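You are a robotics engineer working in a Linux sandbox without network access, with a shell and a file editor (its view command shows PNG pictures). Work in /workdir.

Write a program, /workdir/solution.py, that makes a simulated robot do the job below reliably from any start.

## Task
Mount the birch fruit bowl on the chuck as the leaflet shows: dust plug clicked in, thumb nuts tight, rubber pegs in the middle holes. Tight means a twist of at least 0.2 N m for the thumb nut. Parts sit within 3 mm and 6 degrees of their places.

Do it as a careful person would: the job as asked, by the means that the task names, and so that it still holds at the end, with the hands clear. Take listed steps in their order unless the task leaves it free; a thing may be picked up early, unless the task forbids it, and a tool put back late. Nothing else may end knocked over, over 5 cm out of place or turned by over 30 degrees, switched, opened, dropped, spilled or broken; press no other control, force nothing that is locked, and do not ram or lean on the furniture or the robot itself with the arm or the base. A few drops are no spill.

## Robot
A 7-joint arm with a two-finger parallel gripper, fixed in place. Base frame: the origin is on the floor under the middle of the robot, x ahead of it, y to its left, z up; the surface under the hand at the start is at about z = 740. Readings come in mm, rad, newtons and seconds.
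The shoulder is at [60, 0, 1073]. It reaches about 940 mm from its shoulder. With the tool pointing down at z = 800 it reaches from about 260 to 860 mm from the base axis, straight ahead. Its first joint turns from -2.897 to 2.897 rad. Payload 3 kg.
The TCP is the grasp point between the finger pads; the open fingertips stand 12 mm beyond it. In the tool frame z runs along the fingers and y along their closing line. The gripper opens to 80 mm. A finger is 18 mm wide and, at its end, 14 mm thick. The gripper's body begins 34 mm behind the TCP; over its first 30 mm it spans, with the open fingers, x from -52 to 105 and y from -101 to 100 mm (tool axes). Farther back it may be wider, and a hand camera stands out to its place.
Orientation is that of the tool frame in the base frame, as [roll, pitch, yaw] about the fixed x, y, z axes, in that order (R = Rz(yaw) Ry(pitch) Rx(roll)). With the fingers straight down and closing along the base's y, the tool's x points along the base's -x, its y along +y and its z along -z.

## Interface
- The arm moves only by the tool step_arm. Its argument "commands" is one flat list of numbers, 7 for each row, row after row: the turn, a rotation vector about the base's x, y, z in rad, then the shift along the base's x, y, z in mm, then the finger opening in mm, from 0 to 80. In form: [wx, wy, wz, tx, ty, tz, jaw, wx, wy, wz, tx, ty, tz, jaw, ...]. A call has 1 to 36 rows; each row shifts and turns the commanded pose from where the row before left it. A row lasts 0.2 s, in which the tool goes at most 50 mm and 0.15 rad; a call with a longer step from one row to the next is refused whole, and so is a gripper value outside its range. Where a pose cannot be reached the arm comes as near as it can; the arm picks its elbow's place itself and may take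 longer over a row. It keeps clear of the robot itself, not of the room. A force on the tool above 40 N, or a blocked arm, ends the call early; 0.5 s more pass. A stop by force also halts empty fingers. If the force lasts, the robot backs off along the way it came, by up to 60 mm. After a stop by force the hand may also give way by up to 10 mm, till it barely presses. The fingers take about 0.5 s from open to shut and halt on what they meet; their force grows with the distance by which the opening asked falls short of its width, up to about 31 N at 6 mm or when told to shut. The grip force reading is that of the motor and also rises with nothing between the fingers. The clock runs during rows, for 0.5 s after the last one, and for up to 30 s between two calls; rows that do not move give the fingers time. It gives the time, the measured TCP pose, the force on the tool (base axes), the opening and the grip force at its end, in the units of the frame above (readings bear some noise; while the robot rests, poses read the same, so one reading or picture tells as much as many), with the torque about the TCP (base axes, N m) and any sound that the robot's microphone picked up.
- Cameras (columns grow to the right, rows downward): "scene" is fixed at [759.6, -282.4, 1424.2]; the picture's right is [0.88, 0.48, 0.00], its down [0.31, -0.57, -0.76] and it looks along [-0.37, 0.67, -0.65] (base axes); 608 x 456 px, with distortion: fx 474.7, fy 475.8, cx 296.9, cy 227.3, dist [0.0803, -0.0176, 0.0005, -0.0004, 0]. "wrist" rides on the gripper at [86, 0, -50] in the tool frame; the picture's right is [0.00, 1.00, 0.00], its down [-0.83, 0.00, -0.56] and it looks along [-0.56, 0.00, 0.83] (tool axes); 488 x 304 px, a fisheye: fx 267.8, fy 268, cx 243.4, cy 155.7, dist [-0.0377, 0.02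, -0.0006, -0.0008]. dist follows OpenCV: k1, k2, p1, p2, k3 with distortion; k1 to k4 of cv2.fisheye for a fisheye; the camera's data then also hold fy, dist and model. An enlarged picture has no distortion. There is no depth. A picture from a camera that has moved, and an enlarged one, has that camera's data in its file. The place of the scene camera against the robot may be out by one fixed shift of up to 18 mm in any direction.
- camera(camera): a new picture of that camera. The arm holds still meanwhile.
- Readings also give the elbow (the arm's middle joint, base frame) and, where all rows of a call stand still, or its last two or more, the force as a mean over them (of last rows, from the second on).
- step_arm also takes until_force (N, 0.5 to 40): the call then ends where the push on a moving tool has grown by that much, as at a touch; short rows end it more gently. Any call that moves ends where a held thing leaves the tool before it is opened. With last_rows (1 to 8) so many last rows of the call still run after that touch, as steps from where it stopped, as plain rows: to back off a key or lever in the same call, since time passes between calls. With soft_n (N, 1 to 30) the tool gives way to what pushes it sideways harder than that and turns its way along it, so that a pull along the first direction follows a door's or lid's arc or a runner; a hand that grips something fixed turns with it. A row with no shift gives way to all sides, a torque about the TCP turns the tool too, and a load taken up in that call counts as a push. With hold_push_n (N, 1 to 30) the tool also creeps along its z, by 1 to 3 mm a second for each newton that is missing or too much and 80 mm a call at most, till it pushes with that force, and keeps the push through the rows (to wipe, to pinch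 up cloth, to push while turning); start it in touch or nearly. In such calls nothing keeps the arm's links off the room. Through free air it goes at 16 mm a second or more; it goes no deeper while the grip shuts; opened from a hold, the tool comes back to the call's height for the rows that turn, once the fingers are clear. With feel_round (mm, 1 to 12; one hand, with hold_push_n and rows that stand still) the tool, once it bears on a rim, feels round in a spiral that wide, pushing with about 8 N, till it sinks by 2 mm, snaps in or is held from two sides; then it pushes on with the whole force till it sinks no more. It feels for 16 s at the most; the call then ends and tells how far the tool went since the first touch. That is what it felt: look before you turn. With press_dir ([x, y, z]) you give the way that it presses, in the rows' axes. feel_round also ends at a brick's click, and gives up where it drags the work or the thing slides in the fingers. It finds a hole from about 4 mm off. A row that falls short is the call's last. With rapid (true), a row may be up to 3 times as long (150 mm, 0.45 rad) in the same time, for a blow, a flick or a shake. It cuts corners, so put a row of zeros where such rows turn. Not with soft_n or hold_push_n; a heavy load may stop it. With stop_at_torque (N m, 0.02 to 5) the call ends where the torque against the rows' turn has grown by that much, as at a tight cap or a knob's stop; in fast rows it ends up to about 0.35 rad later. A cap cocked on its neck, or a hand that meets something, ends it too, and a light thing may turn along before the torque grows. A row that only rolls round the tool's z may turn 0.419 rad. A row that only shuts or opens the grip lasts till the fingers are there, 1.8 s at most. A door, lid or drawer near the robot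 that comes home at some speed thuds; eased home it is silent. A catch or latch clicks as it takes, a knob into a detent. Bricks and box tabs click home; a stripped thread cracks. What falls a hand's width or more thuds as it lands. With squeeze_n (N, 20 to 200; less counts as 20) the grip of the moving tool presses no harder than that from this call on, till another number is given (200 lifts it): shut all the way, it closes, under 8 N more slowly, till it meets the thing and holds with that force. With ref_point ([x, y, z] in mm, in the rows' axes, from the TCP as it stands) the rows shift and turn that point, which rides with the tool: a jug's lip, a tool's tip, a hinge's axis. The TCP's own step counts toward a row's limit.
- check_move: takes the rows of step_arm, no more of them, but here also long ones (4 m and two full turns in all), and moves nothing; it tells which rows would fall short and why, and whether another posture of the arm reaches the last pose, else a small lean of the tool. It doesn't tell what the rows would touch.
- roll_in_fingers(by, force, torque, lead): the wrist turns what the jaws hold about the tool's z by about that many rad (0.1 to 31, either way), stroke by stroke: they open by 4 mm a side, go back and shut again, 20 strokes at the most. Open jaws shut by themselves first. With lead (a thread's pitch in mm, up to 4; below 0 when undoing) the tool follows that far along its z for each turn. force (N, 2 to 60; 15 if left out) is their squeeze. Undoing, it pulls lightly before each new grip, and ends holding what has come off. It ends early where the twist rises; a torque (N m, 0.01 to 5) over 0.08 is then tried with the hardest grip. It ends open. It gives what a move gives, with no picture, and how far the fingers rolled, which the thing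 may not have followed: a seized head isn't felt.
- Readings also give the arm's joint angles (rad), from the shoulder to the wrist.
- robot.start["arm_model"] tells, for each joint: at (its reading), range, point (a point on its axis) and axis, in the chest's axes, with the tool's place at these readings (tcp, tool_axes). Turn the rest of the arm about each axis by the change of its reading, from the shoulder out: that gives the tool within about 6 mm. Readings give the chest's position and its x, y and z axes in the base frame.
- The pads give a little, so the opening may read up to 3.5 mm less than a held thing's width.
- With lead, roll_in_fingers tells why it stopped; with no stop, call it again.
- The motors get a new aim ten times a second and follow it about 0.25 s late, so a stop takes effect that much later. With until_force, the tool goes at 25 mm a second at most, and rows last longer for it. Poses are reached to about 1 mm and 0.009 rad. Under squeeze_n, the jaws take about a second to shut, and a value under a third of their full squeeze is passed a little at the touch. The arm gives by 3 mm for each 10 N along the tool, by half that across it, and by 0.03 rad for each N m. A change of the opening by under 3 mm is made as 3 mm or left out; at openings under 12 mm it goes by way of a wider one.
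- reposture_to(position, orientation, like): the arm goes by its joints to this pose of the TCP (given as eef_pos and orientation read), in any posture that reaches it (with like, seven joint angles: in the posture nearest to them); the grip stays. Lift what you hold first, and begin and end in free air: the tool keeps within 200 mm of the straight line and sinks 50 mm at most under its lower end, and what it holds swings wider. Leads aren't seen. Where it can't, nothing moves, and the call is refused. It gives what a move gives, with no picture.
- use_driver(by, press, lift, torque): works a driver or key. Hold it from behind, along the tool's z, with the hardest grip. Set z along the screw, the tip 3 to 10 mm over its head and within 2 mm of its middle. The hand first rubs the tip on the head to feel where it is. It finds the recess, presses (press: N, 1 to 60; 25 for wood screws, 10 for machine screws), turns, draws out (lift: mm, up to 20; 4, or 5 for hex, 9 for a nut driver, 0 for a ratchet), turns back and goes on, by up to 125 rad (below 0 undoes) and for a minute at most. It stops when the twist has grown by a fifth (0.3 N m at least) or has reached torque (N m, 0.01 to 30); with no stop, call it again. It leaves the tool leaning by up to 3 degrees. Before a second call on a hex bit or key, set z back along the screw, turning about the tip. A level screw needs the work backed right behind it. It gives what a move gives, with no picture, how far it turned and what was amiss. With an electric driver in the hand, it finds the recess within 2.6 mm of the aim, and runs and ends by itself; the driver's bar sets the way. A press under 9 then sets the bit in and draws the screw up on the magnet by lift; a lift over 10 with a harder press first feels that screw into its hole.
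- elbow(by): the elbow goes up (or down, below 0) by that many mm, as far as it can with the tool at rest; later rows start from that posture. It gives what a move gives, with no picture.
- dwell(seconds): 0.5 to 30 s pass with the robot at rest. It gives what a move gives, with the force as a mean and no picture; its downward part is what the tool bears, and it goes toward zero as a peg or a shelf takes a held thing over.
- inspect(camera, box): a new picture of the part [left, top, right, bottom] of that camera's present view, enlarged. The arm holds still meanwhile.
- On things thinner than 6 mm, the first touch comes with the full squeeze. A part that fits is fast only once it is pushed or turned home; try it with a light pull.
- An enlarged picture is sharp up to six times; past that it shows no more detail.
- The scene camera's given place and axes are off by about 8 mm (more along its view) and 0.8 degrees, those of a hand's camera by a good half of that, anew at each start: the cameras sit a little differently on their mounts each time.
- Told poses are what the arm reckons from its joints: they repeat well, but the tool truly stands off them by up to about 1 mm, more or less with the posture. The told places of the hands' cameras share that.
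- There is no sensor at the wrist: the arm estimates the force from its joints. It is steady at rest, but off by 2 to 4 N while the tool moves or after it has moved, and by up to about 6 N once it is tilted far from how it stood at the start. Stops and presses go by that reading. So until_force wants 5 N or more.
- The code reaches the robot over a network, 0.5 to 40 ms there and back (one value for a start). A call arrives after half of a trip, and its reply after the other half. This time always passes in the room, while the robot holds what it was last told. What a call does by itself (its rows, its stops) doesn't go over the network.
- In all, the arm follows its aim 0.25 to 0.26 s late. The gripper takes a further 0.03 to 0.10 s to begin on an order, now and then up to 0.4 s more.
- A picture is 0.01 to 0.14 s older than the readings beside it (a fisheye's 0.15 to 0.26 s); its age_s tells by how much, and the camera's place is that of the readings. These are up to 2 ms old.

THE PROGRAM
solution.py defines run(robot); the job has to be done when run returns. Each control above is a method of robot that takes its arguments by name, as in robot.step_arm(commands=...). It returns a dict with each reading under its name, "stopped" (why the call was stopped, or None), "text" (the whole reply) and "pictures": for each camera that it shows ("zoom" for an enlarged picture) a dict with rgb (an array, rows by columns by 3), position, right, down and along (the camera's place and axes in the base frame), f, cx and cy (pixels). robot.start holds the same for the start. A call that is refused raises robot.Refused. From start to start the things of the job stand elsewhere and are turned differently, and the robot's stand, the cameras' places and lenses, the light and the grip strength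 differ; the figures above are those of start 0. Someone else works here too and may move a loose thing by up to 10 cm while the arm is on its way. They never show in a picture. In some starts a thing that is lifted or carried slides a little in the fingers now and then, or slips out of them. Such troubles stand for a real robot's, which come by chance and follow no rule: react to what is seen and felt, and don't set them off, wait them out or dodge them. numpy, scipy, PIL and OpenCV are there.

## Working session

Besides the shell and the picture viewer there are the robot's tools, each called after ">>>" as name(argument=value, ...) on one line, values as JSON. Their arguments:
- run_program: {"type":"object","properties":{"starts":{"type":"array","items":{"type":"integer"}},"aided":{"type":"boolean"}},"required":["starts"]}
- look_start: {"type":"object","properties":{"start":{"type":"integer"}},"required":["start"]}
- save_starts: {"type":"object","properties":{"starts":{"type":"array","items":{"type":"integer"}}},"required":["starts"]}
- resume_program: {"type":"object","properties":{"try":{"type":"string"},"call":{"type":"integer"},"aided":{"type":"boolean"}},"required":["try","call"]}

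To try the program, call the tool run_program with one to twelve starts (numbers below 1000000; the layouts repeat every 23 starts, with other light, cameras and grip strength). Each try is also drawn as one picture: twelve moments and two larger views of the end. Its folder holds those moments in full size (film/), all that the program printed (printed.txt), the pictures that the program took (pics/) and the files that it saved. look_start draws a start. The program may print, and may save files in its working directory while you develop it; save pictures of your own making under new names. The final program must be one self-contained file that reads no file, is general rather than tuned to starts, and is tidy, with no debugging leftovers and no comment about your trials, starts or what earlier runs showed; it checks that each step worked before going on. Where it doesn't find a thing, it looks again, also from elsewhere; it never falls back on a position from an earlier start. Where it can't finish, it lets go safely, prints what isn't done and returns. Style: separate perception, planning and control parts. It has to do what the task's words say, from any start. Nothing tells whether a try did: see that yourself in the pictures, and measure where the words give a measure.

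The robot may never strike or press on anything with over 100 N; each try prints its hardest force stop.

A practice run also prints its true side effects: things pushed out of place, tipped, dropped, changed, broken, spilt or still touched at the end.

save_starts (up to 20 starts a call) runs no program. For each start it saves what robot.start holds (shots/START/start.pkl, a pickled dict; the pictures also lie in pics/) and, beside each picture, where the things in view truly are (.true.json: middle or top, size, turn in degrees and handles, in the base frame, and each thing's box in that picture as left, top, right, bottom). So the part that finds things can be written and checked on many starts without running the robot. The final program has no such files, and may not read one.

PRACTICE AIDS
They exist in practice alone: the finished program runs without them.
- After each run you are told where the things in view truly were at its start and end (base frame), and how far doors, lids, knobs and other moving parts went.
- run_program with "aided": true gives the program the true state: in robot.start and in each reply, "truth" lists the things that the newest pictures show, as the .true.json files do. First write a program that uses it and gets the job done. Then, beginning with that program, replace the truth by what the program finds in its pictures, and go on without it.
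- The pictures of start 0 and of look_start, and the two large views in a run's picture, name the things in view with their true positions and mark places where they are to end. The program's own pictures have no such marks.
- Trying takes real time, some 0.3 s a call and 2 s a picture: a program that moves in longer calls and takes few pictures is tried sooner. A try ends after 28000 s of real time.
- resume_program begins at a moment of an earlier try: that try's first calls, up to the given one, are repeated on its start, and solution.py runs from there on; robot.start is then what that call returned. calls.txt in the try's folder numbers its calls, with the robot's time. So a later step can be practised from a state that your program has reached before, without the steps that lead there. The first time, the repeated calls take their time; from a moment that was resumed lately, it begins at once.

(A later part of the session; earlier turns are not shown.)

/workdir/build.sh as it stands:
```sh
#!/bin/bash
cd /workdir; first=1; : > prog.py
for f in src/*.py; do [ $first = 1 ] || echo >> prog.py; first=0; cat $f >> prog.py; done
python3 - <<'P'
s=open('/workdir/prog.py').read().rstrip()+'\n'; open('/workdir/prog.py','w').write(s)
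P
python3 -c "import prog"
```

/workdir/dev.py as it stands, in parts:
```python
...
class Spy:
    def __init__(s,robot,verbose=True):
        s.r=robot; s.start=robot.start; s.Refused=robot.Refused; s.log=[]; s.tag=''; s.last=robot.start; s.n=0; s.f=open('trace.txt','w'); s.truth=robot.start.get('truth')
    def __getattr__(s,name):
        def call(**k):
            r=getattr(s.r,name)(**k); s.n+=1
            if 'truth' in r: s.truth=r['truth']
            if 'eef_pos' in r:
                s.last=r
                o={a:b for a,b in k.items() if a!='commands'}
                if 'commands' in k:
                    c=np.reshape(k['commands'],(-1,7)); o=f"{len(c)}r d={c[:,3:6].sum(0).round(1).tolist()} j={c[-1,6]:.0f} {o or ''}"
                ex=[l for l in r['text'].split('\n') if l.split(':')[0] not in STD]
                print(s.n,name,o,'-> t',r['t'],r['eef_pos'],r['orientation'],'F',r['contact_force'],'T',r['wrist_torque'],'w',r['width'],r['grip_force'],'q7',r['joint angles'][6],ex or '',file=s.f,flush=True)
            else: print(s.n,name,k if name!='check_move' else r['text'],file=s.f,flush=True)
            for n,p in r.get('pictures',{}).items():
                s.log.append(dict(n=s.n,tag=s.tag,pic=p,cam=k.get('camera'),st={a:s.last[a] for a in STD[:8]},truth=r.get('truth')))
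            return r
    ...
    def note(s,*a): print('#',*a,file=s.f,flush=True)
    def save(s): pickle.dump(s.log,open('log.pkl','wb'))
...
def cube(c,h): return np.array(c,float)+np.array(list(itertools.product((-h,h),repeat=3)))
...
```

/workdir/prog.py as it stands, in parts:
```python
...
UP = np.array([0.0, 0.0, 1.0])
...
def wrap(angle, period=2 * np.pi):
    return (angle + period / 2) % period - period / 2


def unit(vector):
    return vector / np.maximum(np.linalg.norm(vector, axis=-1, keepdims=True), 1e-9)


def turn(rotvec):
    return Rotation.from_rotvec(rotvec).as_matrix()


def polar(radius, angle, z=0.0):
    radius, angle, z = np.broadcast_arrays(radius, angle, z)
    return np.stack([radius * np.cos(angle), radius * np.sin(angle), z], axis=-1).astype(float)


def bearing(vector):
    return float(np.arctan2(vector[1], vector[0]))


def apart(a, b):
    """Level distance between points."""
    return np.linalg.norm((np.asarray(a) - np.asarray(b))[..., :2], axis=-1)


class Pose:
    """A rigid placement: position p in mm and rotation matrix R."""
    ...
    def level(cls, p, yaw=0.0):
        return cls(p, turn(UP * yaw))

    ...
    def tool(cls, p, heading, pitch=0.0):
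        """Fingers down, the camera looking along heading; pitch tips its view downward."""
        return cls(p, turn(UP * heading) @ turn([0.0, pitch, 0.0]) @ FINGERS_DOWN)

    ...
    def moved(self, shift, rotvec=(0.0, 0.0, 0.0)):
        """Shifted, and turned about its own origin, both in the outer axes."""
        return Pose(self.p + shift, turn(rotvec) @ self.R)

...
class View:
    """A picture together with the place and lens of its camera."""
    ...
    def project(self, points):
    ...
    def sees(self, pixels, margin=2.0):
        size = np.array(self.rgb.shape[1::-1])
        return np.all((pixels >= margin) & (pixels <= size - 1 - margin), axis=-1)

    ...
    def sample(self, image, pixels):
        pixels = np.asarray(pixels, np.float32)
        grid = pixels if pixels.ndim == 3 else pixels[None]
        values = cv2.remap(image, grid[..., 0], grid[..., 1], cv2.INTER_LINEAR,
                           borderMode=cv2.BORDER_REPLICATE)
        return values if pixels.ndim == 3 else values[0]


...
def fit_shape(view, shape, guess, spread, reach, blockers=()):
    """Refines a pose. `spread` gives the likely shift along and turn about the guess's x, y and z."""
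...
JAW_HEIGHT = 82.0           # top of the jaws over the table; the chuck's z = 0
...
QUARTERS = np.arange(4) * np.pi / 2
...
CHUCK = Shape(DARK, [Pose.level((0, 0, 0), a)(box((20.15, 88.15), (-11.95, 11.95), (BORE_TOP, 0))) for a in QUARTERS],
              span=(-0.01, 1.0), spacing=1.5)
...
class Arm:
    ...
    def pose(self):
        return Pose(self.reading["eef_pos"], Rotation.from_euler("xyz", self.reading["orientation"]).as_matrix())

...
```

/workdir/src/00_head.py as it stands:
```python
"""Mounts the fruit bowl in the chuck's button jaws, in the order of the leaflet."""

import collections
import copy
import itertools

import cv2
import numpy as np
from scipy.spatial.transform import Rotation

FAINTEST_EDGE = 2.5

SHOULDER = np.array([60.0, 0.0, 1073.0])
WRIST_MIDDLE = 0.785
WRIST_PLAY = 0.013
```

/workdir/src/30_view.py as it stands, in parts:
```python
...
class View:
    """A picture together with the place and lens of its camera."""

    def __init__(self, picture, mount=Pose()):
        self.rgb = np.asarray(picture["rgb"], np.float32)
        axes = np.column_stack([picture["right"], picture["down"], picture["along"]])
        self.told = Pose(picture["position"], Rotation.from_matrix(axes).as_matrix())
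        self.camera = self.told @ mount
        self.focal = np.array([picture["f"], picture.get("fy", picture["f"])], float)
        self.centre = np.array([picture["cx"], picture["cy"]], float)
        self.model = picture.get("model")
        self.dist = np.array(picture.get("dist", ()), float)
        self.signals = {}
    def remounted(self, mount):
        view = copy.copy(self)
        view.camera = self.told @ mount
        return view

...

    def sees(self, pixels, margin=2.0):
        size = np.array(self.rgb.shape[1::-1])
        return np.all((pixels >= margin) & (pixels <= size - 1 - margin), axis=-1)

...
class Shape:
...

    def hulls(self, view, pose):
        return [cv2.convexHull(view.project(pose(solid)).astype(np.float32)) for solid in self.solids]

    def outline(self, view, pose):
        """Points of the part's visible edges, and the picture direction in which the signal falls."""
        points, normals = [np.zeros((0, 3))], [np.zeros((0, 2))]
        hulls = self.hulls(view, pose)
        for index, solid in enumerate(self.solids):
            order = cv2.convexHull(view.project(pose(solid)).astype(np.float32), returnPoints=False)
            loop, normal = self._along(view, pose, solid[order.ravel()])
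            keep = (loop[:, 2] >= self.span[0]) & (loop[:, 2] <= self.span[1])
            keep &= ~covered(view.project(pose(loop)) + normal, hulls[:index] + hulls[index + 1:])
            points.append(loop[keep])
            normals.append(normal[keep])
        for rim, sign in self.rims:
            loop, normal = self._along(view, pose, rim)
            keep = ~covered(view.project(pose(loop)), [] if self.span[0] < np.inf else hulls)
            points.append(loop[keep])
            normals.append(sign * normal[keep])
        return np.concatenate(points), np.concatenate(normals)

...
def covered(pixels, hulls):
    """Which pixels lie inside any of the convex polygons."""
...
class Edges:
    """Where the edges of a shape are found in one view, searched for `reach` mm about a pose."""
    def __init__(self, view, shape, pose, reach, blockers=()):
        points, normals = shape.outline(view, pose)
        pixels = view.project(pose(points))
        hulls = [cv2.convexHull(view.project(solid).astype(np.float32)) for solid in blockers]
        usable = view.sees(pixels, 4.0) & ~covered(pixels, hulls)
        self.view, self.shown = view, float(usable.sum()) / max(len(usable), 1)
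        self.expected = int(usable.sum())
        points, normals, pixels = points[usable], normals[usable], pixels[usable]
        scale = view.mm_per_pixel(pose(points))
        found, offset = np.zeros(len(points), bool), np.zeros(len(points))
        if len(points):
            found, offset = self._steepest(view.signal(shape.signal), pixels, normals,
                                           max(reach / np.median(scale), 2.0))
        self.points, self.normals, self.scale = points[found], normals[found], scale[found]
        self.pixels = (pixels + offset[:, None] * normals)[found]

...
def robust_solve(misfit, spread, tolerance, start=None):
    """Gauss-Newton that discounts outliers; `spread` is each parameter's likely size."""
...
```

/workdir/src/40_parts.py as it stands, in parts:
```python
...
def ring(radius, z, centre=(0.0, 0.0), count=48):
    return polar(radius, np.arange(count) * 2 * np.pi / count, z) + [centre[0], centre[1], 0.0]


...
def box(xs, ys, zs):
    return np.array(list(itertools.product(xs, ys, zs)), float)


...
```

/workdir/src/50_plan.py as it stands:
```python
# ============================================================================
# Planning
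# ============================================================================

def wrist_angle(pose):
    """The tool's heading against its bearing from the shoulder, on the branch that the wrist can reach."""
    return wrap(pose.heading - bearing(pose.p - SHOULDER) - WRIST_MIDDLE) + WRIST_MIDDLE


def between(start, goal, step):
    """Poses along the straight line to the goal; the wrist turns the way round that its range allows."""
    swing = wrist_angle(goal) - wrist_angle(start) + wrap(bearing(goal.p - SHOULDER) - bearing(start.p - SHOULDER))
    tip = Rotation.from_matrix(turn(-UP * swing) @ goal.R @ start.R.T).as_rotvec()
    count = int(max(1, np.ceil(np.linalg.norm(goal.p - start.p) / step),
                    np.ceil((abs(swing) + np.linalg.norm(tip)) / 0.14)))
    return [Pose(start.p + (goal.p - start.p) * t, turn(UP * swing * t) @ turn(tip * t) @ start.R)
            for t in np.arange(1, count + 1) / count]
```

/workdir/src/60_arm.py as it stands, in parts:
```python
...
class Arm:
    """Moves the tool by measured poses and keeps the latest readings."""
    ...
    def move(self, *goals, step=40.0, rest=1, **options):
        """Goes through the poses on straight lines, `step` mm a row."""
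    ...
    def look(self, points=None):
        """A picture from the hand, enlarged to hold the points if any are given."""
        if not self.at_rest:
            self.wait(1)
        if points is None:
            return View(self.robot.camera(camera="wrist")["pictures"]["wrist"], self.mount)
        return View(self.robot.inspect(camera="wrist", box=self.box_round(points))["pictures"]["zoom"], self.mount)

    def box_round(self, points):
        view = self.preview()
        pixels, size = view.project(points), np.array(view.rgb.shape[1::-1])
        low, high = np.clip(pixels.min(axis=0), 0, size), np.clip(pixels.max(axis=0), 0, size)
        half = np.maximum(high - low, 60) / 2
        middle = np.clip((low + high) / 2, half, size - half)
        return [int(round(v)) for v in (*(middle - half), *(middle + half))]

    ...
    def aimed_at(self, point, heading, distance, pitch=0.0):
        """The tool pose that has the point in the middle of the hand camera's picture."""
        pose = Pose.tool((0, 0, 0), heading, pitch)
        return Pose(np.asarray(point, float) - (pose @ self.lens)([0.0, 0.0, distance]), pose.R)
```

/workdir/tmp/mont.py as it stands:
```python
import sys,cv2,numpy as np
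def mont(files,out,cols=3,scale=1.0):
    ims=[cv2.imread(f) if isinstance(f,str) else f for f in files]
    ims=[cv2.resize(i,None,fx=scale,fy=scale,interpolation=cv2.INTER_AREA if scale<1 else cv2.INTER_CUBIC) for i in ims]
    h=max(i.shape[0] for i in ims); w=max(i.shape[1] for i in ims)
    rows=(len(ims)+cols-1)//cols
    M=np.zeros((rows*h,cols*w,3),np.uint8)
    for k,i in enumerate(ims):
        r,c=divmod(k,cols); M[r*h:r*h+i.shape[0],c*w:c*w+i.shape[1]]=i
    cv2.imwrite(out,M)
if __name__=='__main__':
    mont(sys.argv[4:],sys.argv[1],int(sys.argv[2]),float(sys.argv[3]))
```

>>> resume_program(try="014_start0", call=85, aided=true)

```text
start 0: the program ran to its end; ended at 232 s after 91 calls; force stops 0; side effects: none; picture: runs/015_start0/film.png
truly, at the start (base frame, mm): jaw plate middle [215.0, 478.0, 750.0], turned 142.0 degrees; jaw plate middle [372.0, 646.0, 750.0], turned 118.0 degrees; jaw plate middle [245.0, 802.0, 750.0], turned -105.0 degrees; jaw plate middle [80.0, 637.0, 750.0], turned -83.0 degrees; rubber peg middle [643.0, 127.0, 761.0], turned -45.0 degrees; rubber peg middle [676.0, 95.0, 761.0], turned -45.0 degrees; rubber peg middle [679.0, 163.0, 761.0], turned -45.0 degrees; rubber peg middle [711.0, 130.0, 761.0], turned -45.0 degrees; rubber peg middle [714.0, 198.0, 761.0], turned -45.0 degrees; rubber peg middle [747.0, 165.0, 761.0], turned -45.0 degrees; rubber peg middle [750.0, 233.0, 761.0], turned -45.0 degrees; rubber peg middle [782.0, 201.0, 761.0], turned -45.0 degrees; birch fruit bowl middle [607.0, 319.0, 772.0], turned -24.0 degrees; dust plug middle [306.0, 394.0, 753.0], turned -93.0 degrees; thumb nut middle [368.0, 302.0, 752.0], turned -28.0 degrees; thumb nut middle [405.0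, 209.0, 752.0], turned -158.0 degrees
truly, at the end (base frame, mm): jaw plate middle [215.0, 478.0, 750.0], turned 142.0 degrees; jaw plate middle [372.0, 646.0, 750.0], turned 118.0 degrees; jaw plate middle [245.0, 802.0, 750.0], turned -105.0 degrees; jaw plate middle [353.0, 453.0, 832.0], turned -180.0 degrees; rubber peg middle [643.0, 127.0, 761.0], turned -45.0 degrees; rubber peg middle [676.0, 95.0, 761.0], turned -45.0 degrees; rubber peg middle [679.0, 163.0, 761.0], turned -45.0 degrees; rubber peg middle [711.0, 130.0, 761.0], turned -45.0 degrees; rubber peg middle [714.0, 198.0, 761.0], turned -45.0 degrees; rubber peg middle [747.0, 165.0, 761.0], turned -45.0 degrees; rubber peg middle [750.0, 233.0, 761.0], turned -45.0 degrees; rubber peg middle [782.0, 201.0, 761.0], turned -45.0 degrees; birch fruit bowl middle [607.0, 319.0, 772.0], turned -24.0 degrees; dust plug middle [424.0, 453.0, 820.0], turned -93.0 degrees; thumb nut middle [386.0, 453.0, 842.0], turned -31.0 degrees; thumb nut middle [405.0, 209.0, 752.0], turned -158.0 degrees
start 0.0 [21.0] Tz 0.1 w 24.3 None
cw 3.7 [17.0] Tz 0.06 w 24.3 None
cw 7.9 [13.0] Tz 0.12 w 24.3 None
cw 11.9 [9.0] Tz 0.16 w 24.3 None
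cw 16.0 [4.0] Tz 0.13 w 24.3 None
cw 19.9 [0.0] Tz 0.11 w 24.3 None
cw 23.8 [-3.0] Tz 0.11 w 24.3 None
cw 28.0 [-8.0] Tz 0.06 w 24.3 None
cw 31.9 [-12.0] Tz 0.03 w 24.3 None
cw 36.2 [-16.0] Tz 0.04 w 24.3 None
cw 40.3 [-20.0] Tz 0.05 w 24.3 None
cw 43.9 [-24.0] Tz 0.15 w 24.3 None
cw 47.7 [-27.0] Tz 0.22 w 24.3 None
cw 51.6 [-28.0] Tz 0.22 w 24.3 None
cw 56.0 [-28.0] Tz 0.22 w 24.3 None
cw 59.9 [-28.0] Tz 0.13 w 24.3 None
cw 63.5 [-28.0] Tz 0.16 w 24.7 None
cw 67.5 [-29.0] Tz 0.26 w 24.7 None
cw 71.7 [-31.0] Tz 0.22 w 24.7 None
cw 75.7 [-31.0] Tz 0.22 w 24.7 None
cw 80.0 [-31.0] Tz 0.1 w 25.1 None
cw 84.0 [-31.0] Tz 0.13 w 24.7 None
cw 88.3 [-31.0] Tz 0.01 w 24.7 None
cw 91.7 [-31.0] Tz 0.19 w 24.7 None
cw 95.6 [-31.0] Tz 0.2 w 24.3 None
ccw 93.8 [-31.0] Tz -0.13 w 24.3 None
ccw 90.9 [-31.0] Tz -0.21 w 24.7 None
ccw 88.0 [-31.0] Tz -0.25 w 24.7 None
ccw 85.2 [-28.0] Tz -0.25 w 24.7 None
ccw 82.5 [-25.0] Tz -0.12 w 24.7 None
ccw 79.4 [-22.0] Tz -0.11 w 24.7 None
ccw 76.2 [-19.0] Tz -0.02 w 24.7 None
ccw 73.6 [-17.0] Tz 0.04 w 24.7 None
loose 44.7 [12.0] Tz -0.12 w 24.7 None
0.1 49.2 [8.0] Tz -0.06 w 24.7 stopped in row 3: the tor
0.15 76.4 [-19.0] Tz 0.1 w 24.7 stopped in row 13: the to
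0.2 95.3 [-31.0] Tz -0.09 w 24.3 stopped in row 9: the tor
0.25 95.7 [-31.0] Tz 0.04 w 24.3 stopped in row 2: the tor
0.3 129.8 [-32.0] Tz 0.14 w 24.7 None
0.35 164.0 [-33.0] Tz 0.26 w 24.7 None
0.4 199.0 [-33.0] Tz 0.13 w 24.3 None
0.5 -126.9 [-34.0] Tz 0.15 w 24.3 None
loose 176.5 [-8.0] Tz -0.08 w 24.3 None
: [[1.0, 0.0, 0.0], [0.0, 1.0, 0.0], [0.0, 0.0, 1.0]]
fingers rolled: 0.384
strokes: 2
stopped: the twist at the wrist rose to the torque asked for the twist at the wrist rose to the torque asked for 231.8
roll 205.6 [-31.0] Tz 0.01 w 38.8 the twist at the wrist ro
```

```bash
cd /workdir
python - <<'E'
from dev import *
mont([f'shots/{k}/pics/000_scene.png' for k in range(12)],'tmp/m.png',3,1.0)
E
```

```text
(no output)
```

View /workdir/tmp/m.png

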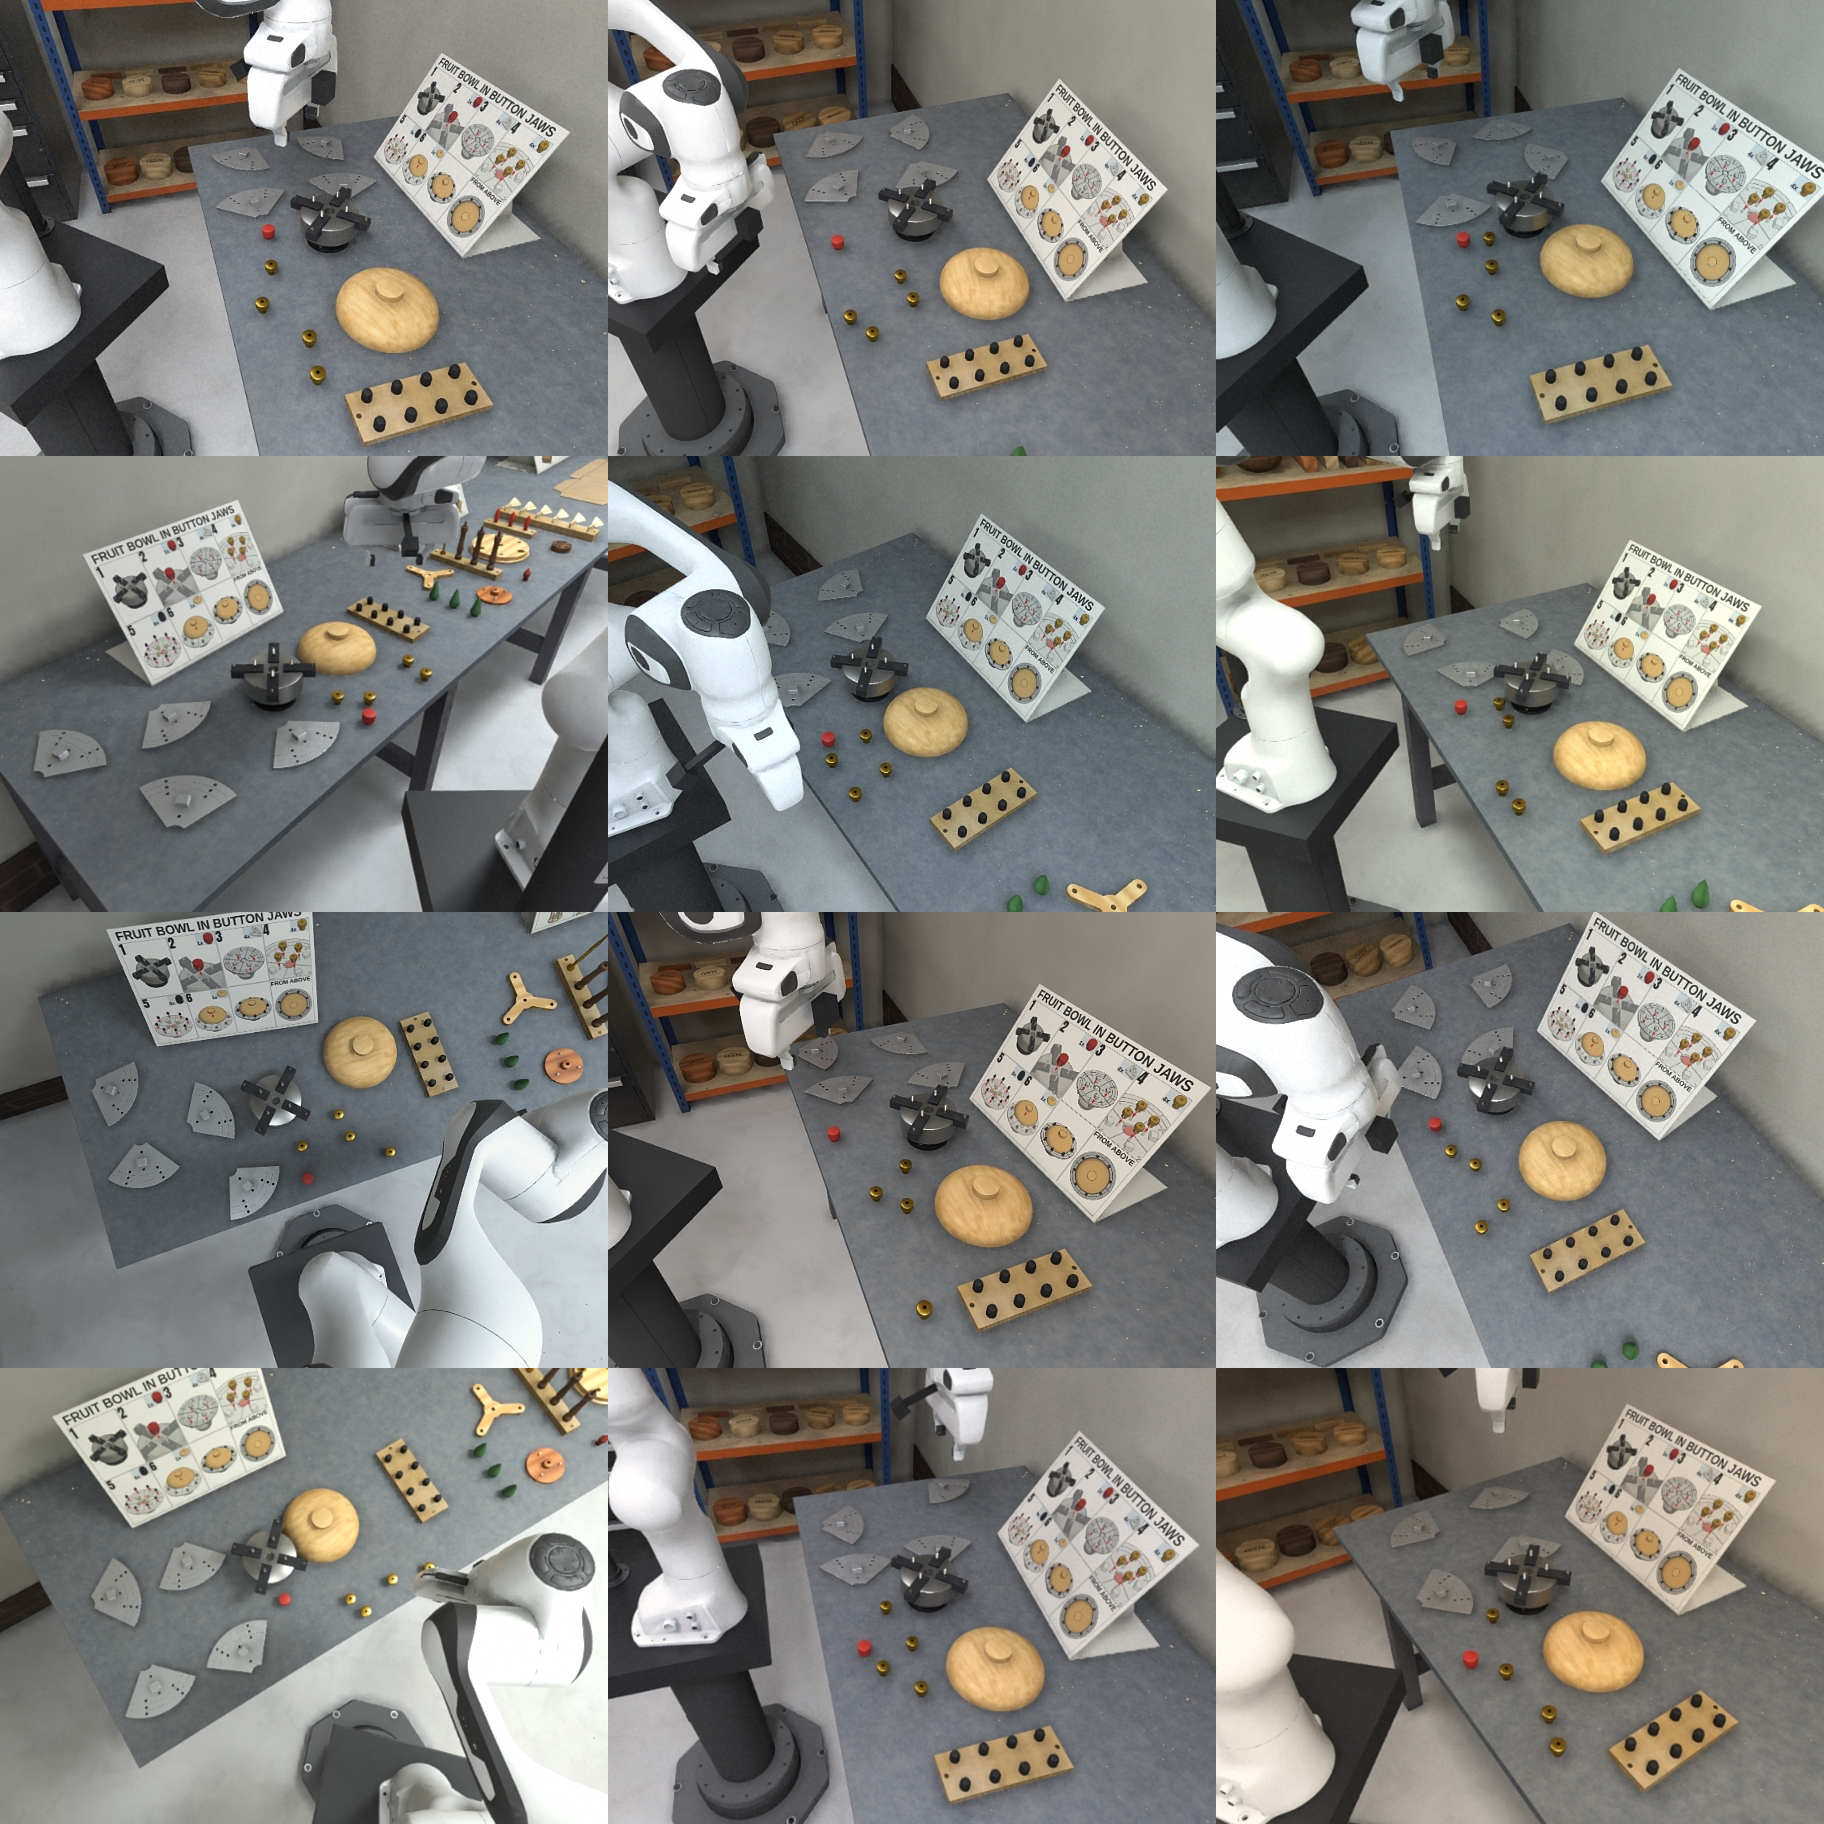

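```bash
cd /workdir && cat geo3.py | head -50; python - <<'E'
import json,collections
S=collections.defaultdict(set)
for k in range(12):
    for t in json.load(open(f'shots/{k}/pics/000_scene.true.json'))['things']: S[t['name']].add((tuple(t['size']),tuple(t['foot_top_z'])))
print(dict(S))
E
```

```text
from prog import *
import pickle
np.set_printoptions(suppress=True,linewidth=200)
L=pickle.load(open('runs/005_start0/log.pkl','rb'))+[l for l in pickle.load(open('runs/004_start0/log.pkl','rb')) if 'model' not in l['pic']]
xp=np.load('tmp/x_plate.npy'); m=xp[10:]
mount=Pose(m[3:],turn(m[:3]).T)
def box(x,y,z): return np.array(list(itertools.product(x,y,z)),float)
def circle(r,z,c=(0,0),n=48): return polar(r,np.arange(n)*2*np.pi/n,z)+[c[0],c[1],0]
def chuck(d): return Shape((-1/3,-1/3,-1/3),[Pose.level((0,0,0),k*np.pi/2)(box(d[:2],(-d[2],d[2]),(-4,0))) for k in range(4)],span=(-0.01,1),spacing=1.5)
def holes(g): return np.array([[g[0],0],[g[1],0]]+[[r*np.cos(s*np.pi/8),r*np.sin(s*np.pi/8)] for s in(1,-1) for r in g[2:5]])
def plate(g): return Shape((1/3,1/3,1/3),rims=[(circle(g[5],0,h),-1) for h in holes(g)],spacing=.7)
d0=np.array([20.3,87.8,11.7]); g0=np.array([37.8,80.9,88.56,103.6,117.6,3.3])
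PC=Pose.level((423.2,452.5,822),-0.005); PP=Pose.level((xp[0],xp[1],748),xp[3])
for it in range(2):
    EC=[];EP=[]
    for l in L:
        v=View(l['pic'],mount)
        if l['tag']=='chuck': f=fit_shape(v,chuck(d0),PC,[5,5,0,0,0,.1],2); EC.append(Edges(v,chuck(d0),f.pose,.8))
        if l['tag']=='plate':
            bl=[PP(box((55,74),(-11,11),(0,13)))]
            f=fit_shape(v,plate(g0),PP,[5,5,0,0,0,.1],1,bl); EP.append(Edges(v,plate(g0),f.pose,.8,bl))
    def res(x):
        M=mount@Pose(x[:3],turn(x[3:6])); C=PC@Pose.level((x[6],x[7],0),x[8]); P=PP@Pose.level((x[9],x[10],0),x[11]); d=d0+x[12:15]; g=g0+x[15:21]; out=[]
        for e in EC:
            p=e.points; k=np.round(np.arctan2(p[:,1],p[:,0])/(np.pi/2)); c,s=np.cos(k*np.pi/2),np.sin(k*np.pi/2)
            a=p[:,0]*c+p[:,1]*s; b=-p[:,0]*s+p[:,1]*c
            a=d[0]+(a-d0[0])/(d0[1]-d0[0])*(d[1]-d[0]); b=b*d[2]/d0[2]
            out.append(np.sum((e.view.remounted(M).project(C(np.c_[a*c-b*s,a*s+b*c,p[:,2]]))-e.pixels)*e.normals,1)*e.scale)
        for e in EP:
            H0,H=holes(g0),holes(g); k=np.linalg.norm(e.points[:,None,:2]-H0,axis=2).argmin(1)
            q=np.c_[H[k]+(e.points[:,:2]-H0[k])*g[5]/g0[5],e.points[:,2]]
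            out.append(np.sum((e.view.remounted(M).project(P(q))-e.pixels)*e.normals,1)*e.scale)
        return np.concatenate(out)
    sp=[5]*3+[.02]*3+[5,5,.1]*2+[2]*9
    x=robust_solve(res,sp,.3); x=robust_solve(res,sp,.3,x)
    mount=mount@Pose(x[:3],turn(x[3:6])); PC=PC@Pose.level((x[6],x[7],0),x[8]); PP=PP@Pose.level((x[9],x[10],0),x[11]); 
    print(np.median(abs(res(x))))
    d0=d0+x[12:15]; g0=g0+x[15:21]
    print(mount.p.round(2),Rotation.from_matrix(mount.R).as_rotvec().round(4),PC.p.round(2),PC.yaw,PP.p.round(2),np.degrees(PP.yaw),d0.round(2),g0.round(2))
pickle.dump((mount.p,mount.R,PC.p,PC.yaw),open('tmp/cal0.pkl','wb'))
{'jaw plate': {((110.0, 177.0, 21.0), (740.0, 761.0))}, 'rubber peg': {((17.0, 17.0, 27.0), (747.0, 774.0))}, 'birch fruit bowl': {((188.0, 188.0, 65.0), (740.0, 805.0))}, 'dust plug': {((28.0, 28.0, 27.0), (740.0, 767.0))}, 'thumb nut': {((26.0, 26.0, 25.0), (740.0, 765.0))}}
```

```bash
cd /workdir && cat > src/45_find.py <<'E'
# ============================================================================
# Perception: finding things
# ============================================================================

class PlanView:
    """A picture redrawn as if seen from straight above, true for things at one height."""

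    def __init__(self, view, height, scale, blockers=()):
        self.height, self.scale = height, scale
        steps = np.arange(-WORK_RADIUS, WORK_RADIUS, 20.0)
        coarse = np.stack(np.broadcast_arrays(steps[None], steps[:, None], height), axis=-1)
        shown = coarse[self._shows(view, coarse)]
        low, high = (shown.min(axis=0) - 20, shown.max(axis=0) + 20) if len(shown) else (np.zeros(3), np.full(3, 20.0))
        self.origin = np.array([low[0], low[1], height])
        points = self.place(np.stack(np.meshgrid(*(np.arange((high - low)[k] // scale) for k in (0, 1))), axis=-1))
        pixels = view.project(points)
        free = np.ones(view.rgb.shape[:2], np.float32)
        for solid in blockers:
            cv2.fillConvexPoly(free, cv2.convexHull(view.project(solid).astype(np.int32)), 0.0)
        self.valid = self._shows(view, points) & (view.sample(free, pixels) > 0.99)
        self.rgb = view.sample(view.rgb, pixels)

    @staticmethod
    def _shows(view, points):
        steep = unit(view.camera.p - points)[..., 2] > 0.4
        return view.sees(view.project(points)) & steep & (apart(points, SHOULDER) < WORK_RADIUS)

    def place(self, pixels):
        pixels = np.asarray(pixels, float)
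        return self.origin + self.scale * np.concatenate([pixels, np.zeros_like(pixels[..., :1])], axis=-1)


def chuck_guesses(view, table, blockers=()):
    """Places where the picture shows a dark cross of the jaws' size, the likeliest first."""
    plan = PlanView(view, table + JAW_HEIGHT, 3.0, blockers)
    shade = np.log(plan.rgb.mean(axis=-1) + 12)
    shade[~plan.valid] = np.median(shade[plan.valid]) if plan.valid.any() else 0.0
    grid = np.stack(np.meshgrid(*[np.arange(-34, 35) * plan.scale] * 2, [0.0]), axis=-1)[:, :, 0]
    shade = cv2.copyMakeBorder(shade, 34, 34, 34, 34, cv2.BORDER_REPLICATE)
    yaws, scores = np.radians(np.arange(0, 90, 5)), []
    for yaw in yaws:
        across, along = np.sort(np.abs(grid @ turn(UP * yaw))[..., :2], axis=-1).transpose(2, 0, 1)
        jaw = (across < 11) & (along > 24) & (along < 86)
        beside = (across > 13) & (across < 26) & (along > 30) & (along < 86)
        arms = [np.abs(wrap(np.arctan2(grid[..., 1], grid[..., 0]) - yaw - angle)) < np.pi / 4 for angle in QUARTERS]
        contrast = [cv2.matchTemplate(shade, np.float32(beside * arm / (beside * arm).sum() - jaw * arm / (jaw * arm).sum()),
                                      cv2.TM_CCORR) for arm in arms]
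        scores.append(np.sort(contrast, axis=0)[:2].mean(axis=0))
    best, which = np.max(scores, axis=0) * plan.valid, np.argmax(scores, axis=0)
    rows, columns = np.nonzero((best == cv2.dilate(best, np.ones((25, 25)))) & (best > 0.12))
    order = np.argsort(-best[rows, columns])[:4]
    return [(Pose.level(plan.place((columns[k], rows[k])), yaws[which[rows[k], columns[k]]]), best[rows[k], columns[k]]) for k in order]
E
sed -i 's/^SHOULDER = /WORK_RADIUS = 1000.0\nSHOULDER = /' src/00_head.py; ./build.sh; python - <<'E'
from dev import *
import json,time
for k in range(12):
    s=pickle.load(open(f'shots/{k}/start.pkl','rb')); t=time.time()
    v=View(s['pictures']['scene']); g=chuck_guesses(v,740); dt=time.time()-t
    f=fit_shape(v,CHUCK,g[0][0],[8,8,0,0,0,.1],6)
    C=f.pose.p; b0=bearing(C-SHOULDER)
    print(k,round(dt,1),[round(float(x[1]),2) for x in g],C.round(),round(f.support,2),'r',apart(C,SHOULDER).round(),'b',round(b0,2))
    T=json.load(open(f'shots/{k}/pics/000_scene.true.json'))['things']
    print('    ',' '.join(f"{t['name'].split()[-1][:4]}({apart(t['centre'],SHOULDER):.0f},{bearing(np.array(t['centre'])-SHOULDER)-b0:.2f},{apart(t['centre'],C):.0f})" for i,t in enumerate(T) if 'peg' not in t['name'] or i%3==0))
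E
```

```text
0 0.3 [0.35, 0.27, 0.19, 0.19] [449. 427. 822.] 0.81 r 577.0 b 0.83
     plat(503,0.43,240) plat(717,0.29,232) plat(823,0.51,427) plat(637,0.71,425) peg(640,-0.57,350) peg(707,-0.60,397) bowl(633,-0.30,191) plug(464,0.18,147) nut(431,-0.06,149) nut(403,-0.29,222)
1 0.4 [0.34, 0.27, 0.22, 0.21] [488. 378. 822.] 0.82 r 571.0 b 0.72
     plat(464,0.39,228) plat(679,0.27,198) plat(768,0.51,389) plat(587,0.70,397) peg(696,-0.59,388) peg(763,-0.60,434) bowl(706,-0.31,236) plug(394,-0.05,179) nut(528,-0.30,171) nut(561,-0.41,233)
2 0.3 [0.34, 0.32, 0.26, 0.19] [233.   3. 822.] 0.15 r 173.0 b 0.02
     plat(477,1.21,445) plat(781,1.21,737) plat(813,1.45,811) plat(640,1.58,665) peg(616,0.31,454) peg(681,0.28,517) bowl(664,0.71,545) plug(441,0.96,370) nut(472,0.75,364) nut(492,0.91,410)
3 0.2 [0.41, 0.32, 0.24, 0.22] [398. 463. 822.] 0.87 r 574.0 b 0.94
     plat(459,0.11,127) plat(722,0.22,203) plat(871,0.40,407) plat(610,0.49,287) peg(640,-0.68,411) peg(707,-0.70,459) bowl(608,-0.42,246) plug(381,-0.19,212) nut(466,-0.19,146) nut(420,-0.30,213)
4 0.3 [0.35, 0.33, 0.24, 0.23] [556. -33. 822.] 0.91 r 497.0 b -0.07
     plat(361,0.24,169) plat(620,0.33,219) plat(738,0.54,401) plat(499,0.70,341) peg(638,-0.64,382) peg(706,-0.65,430) bowl(582,-0.27,170) plug(365,-0.27,176) nut(366,-0.43,224) nut(443,-0.30,151)
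5 0.3 [0.32, 0.27, 0.25, 0.23] [445. 381. 822.] 0.88 r 542.0 b 0.78
     plat(482,0.38,202) plat(663,0.16,154) plat(762,0.49,380) plat(563,0.76,409) peg(626,-0.63,372) peg(694,-0.64,416) bowl(599,-0.38,221) plug(370,0.14,182) nut(441,-0.10,111) nut(451,0.06,95)
6 0.3 [0.45, 0.3, 0.27, 0.24] [520.  23. 822.] 1.0 r 461.0 b 0.05
     plat(326,0.43,213) plat(533,0.32,172) plat(744,0.51,408) plat(572,0.68,358) peg(568,-0.75,389) peg(636,-0.75,435) bowl(571,-0.46,258) plug(262,-0.02,199) nut(342,-0.07,122) nut(406,-0.35,159)
7 0.3 [0.33, 0.21, 0.18, 0.17] [530. 487. 822.] 0.86 r 677.0 b 0.8
     plat(590,0.40,264) plat(820,0.23,223) plat(853,0.46,387) plat(677,0.66,439) peg(752,-0.54,385) peg(818,-0.55,431) bowl(731,-0.31,226) plug(485,0.14,208) nut(596,-0.14,120) nut(525,-0.25,213)
8 0.3 [0.32, 0.29, 0.21, 0.2] [457. 439. 822.] 0.86 r 592.0 b 0.83
     plat(463,0.30,202) plat(646,0.18,124) plat(810,0.41,358) plat(624,0.59,353) peg(666,-0.64,404) peg(734,-0.66,448) bowl(664,-0.36,235) plug(419,-0.05,175) nut(432,-0.24,201) nut(478,-0.34,212)
9 0.2 [0.37, 0.21, 0.2, 0.18] [511. 453. 822.] 0.89 r 640.0 b 0.79
     plat(515,0.35,234) plat(750,0.24,200) plat(837,0.45,381) plat(639,0.65,406) peg(709,-0.56,376) peg(775,-0.57,420) bowl(662,-0.22,144) plug(535,0.05,110) nut(465,-0.23,214) nut(426,-0.28,259)
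10 0.3 [0.35, 0.21, 0.19, 0.18] [ 504. -102.  822.] 0.74 r 456.0 b -0.23
     plat(329,0.37,192) plat(543,0.36,197) plat(726,0.70,480) plat(400,0.85,357) peg(637,-0.59,363) peg(705,-0.59,411) bowl(608,-0.30,219) plug(353,-0.38,183) nut(373,-0.05,85) nut(407,-0.46,203)
11 0.3 [0.34, 0.27, 0.2, 0.19] [344. 460. 822.] 0.91 r 540.0 b 1.02
     plat(445,0.29,172) plat(677,0.16,168) plat(859,0.38,412) plat(650,0.58,355) peg(572,-0.73,397) peg(638,-0.76,444) bowl(550,-0.38,206) plug(337,-0.17,216) nut(443,-0.01,97) nut(377,-0.34,223)
```

```bash
cd /workdir && python - <<'E'
import re
s=open('src/30_view.py').read()
s=s.replace('''    """A picture together with the place and lens of its camera."""

    def __init__(self, picture, mount=Pose()):
''','''    """A picture, the place and lens of its camera, and the solids known to stand in its way."""

    def __init__(self, picture, mount=Pose(), blockers=()):
        self.blockers = list(blockers)
''')
s=s.replace('''    def sees(self''','''    def hulls(self, solids):
        return [cv2.convexHull(self.project(solid).astype(np.float32)) for solid in solids]

    def sees(self''')
s=s.replace('''    def hulls(self, view, pose):
        return [cv2.convexHull(view.project(pose(solid)).astype(np.float32)) for solid in self.solids]

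''','')
s=s.replace("hulls = self.hulls(view, pose)","hulls = view.hulls(map(pose, self.solids))")
s=s.replace('''        hulls = [cv2.convexHull(view.project(solid).astype(np.float32)) for solid in blockers]
        usable = view.sees(pixels, 4.0) & ~covered(pixels, hulls)''','''        usable = view.sees(pixels, 4.0) & ~covered(pixels, view.hulls([*view.blockers, *blockers]))''')
open('src/30_view.py','w').write(s)

s=open('src/45_find.py').read()
s=s.replace("def __init__(self, view, height, scale, blockers=()):","def __init__(self, view, height, scale):")
s=s.replace('''        for solid in blockers:
            cv2.fillConvexPoly(free, cv2.convexHull(view.project(solid).astype(np.int32)), 0.0)''','''        for hull in view.hulls(view.blockers):
            cv2.fillConvexPoly(free, hull.astype(np.int32), 0.0)''')
s=s.replace("def chuck_guesses(view, table, blockers=()):","def find_chuck(view, table):").replace("3.0, blockers)","3.0)")
s=s.replace('''"""Places where the picture shows a dark cross of the jaws' size, the likeliest first."""''','''"""The best fit of the chuck among the places that show a dark cross of its size, or None."""''')
i=s.index("    order = np.argsort(-best")
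s=s[:i]+'''    fits = [fit_shape(view, CHUCK, Pose.level(plan.place((columns[k], rows[k])), yaws[which[rows[k], columns[k]]]),
                      [8, 8, 8, 0, 0, 0.1], 6.0) for k in np.argsort(-best[rows, columns])[:5]]
    return max((fit for fit in fits if fit.support > 0.5 and fit.shown > 0.6), key=lambda fit: fit.support, default=None)


def calibrate(views, chuck):
    """The hand camera's error of mounting and the chuck's pose that best explain views from several sides."""
    mount, used = Pose(), 0
    for reach in (7.0, 2.0):
        edges = []
        for view in (view.remounted(mount) for view in views):
            fit = fit_shape(view, CHUCK, chuck, [reach, reach, reach, 0.002 * reach, 0.002 * reach, 0.03], reach)
            if fit.support > 0.5:
                edges.append(Edges(view, CHUCK, fit.pose, 0.8))

        def unpack(x, start=chuck):
            return Pose(x[:3], turn(x[3:6])), start.moved(x[6:9], UP * x[9])

        def misfit(x):
            trial_mount, trial_chuck = unpack(x)
            return np.concatenate([found.misfit(trial_chuck, found.view.remounted(trial_mount)) for found in edges])

        used, x = len(edges), None
        if used < 4:
            return None
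        for tolerance in (5.0, 0.8):
            x = robust_solve(misfit, [5, 5, 5, 0.015, 0.015, 0.015, 20, 20, 20, 0.1], tolerance, x)
        mount, chuck = unpack(x)
    return mount, chuck
'''
open('src/45_find.py','w').write(s)

s=open('src/50_plan.py').read()
s=s.replace('''def between(''','''def within_reach(pose, spare=0.0):
    """Whether the arm can hold the tool there with its elbow up and its joints off their ends."""
    along, outward = pose.R[:, 2], unit((pose.p - SHOULDER) * [1, 1, 0])
    wrist = pose([0.0, 0.0, -WRIST_BACK]) - WRIST_ASIDE * unit(outward - along * (outward @ along))
    sideways = abs(np.cross(outward, along)[2])
    return (ARM_FOLDED + spare < np.linalg.norm(wrist - SHOULDER) < ARM_STRETCHED - spare
            and abs(wrist_angle(pose) - WRIST_MIDDLE) < WRIST_SWING - 1.5 * sideways)


def between(''')
open('src/50_plan.py','w').write(s)

s=open('src/00_head.py').read()
s=s.replace("WRIST_MIDDLE = 0.785","ARM_FOLDED, ARM_STRETCHED = 225.0, 705.0\nWRIST_BACK, WRIST_ASIDE = 207.0, 88.0\nWRIST_MIDDLE, WRIST_SWING = 0.785, 2.55")
open('src/00_head.py','w').write(s)

s=open('src/40_parts.py').read()
s+='''

def fingers(opening):
    """The fingers as convex solids in the tool frame."""
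    inner = opening / 2
    return [solid * [1, side, 1] for side in (-1, 1) for solid in (
        box((-9, 9), (inner, inner + 14), (-12, 12)),
        np.vstack([box((-10, 10), (inner + 3, inner + 16), (-8,)), box((-11, 11), (inner + 3, inner + 34), (-34,))]))]
'''
open('src/40_parts.py','w').write(s)

s=open('src/60_arm.py').read()
s=s.replace('''        if points is None:
            return View(self.robot.camera(camera="wrist")["pictures"]["wrist"], self.mount)
        return View(self.robot.inspect(camera="wrist", box=self.box_round(points))["pictures"]["zoom"], self.mount)''','''        if points is None:
            picture = self.robot.camera(camera="wrist")["pictures"]["wrist"]
        else:
            picture = self.robot.inspect(camera="wrist", box=self.box_round(points))["pictures"]["zoom"]
        margin = box(*[(-1.2, 1.2)] * 3)
        return View(picture, self.mount, [self.pose((solid[:, None] + margin).reshape(-1, 3)) for solid in fingers(self.width)])''')
open('src/60_arm.py','w').write(s)

s=open('dev.py').read()
s=s.replace("s.log.append(dict(n=s.n,","s.log.append(dict(n=s.n,extra=s.extra,").replace("s.tag=''; s.last","s.tag=''; s.extra=None; s.last")
s+='''
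def tool_of(l):
    st=l['st']; return Pose(st['eef_pos'],Rotation.from_euler('xyz',st['orientation']).as_matrix())
def view_of(l,mount=Pose()):
    if l['cam']=='scene': return View(l['pic'])
    T=tool_of(l); margin=box(*[(-1.2,1.2)]*3)
    return View(l['pic'],mount,[T((s[:,None]+margin).reshape(-1,3)) for s in fingers(l['st']['width'])])
'''
open('dev.py','w').write(s)
E
./build.sh; cat > solution.py <<'E'
import sys; sys.path.insert(0,'/workdir')
from dev import *
def run(robot):
    s=Spy(robot); a=Arm(s)
    try:
        f=find_chuck(View(robot.start['pictures']['scene']),740); C=f.pose; C.p[2]=822; b=bearing(C.p-SHOULDER)
        s.tag='first'; g=a.aimed_at(C.p,b,330,0.2); a.move(g); f=find_chuck(a.look(),740); C=f.pose; s.note(C.p,f.support); C.p[2]=822
        views=[]; s.tag='chuck'
        for k,h in enumerate((-1.57,0,1.57,3.14)):
            two=[Pose.tool(C.p+UP*60,b+h),a.aimed_at(C.p,b+h,230,0.4)]
            for g in (two if k%2 else two[::-1]):
                if not within_reach(g): s.note('skip'); continue
                a.move(g); views.append(a.look(C(ring(95,0))))
        a.mount,C=calibrate(views,C); print(a.mount.p,Rotation.from_matrix(a.mount.R).as_rotvec()*1000,C.p,C.yaw)
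        s.extra=dict(mount=(a.mount.p,a.mount.R),chuck=(C.p,C.yaw))
        a.move(Pose.tool(C.p+UP*230,b+3.14)); a.move(Pose.tool(C.p+UP*230,b))
        s.tag='survey'
        for r,offs in ((500,(-0.1,-0.55)),(720,(-0.6,-0.2,0.2,0.6)),(500,(0.75,0.33))):
            for o in offs:
                p=SHOULDER*[1,1,0]+polar(r,b+o,740)
                for pitch,back in ((0.3,0),(0.15,0),(0,0),(-0.15,0)):
                    g=a.aimed_at(p,b+o,390/np.cos(0.59-pitch),pitch)
                    if within_reach(g): break
                s.note(g.p,pitch); a.move(g); a.look()
        s.tag='leaflet'
        for o in (0.15,-0.15):
            g=Pose.tool(SHOULDER*[1,1,0]+polar(apart(C.p,SHOULDER)-40,b+o,1030),b,-0.3); a.move(g); a.look(C.p+polar(260,b,60)+cube((0,0,0),150))
    finally: s.save()
E
```

```text
(no output)
```

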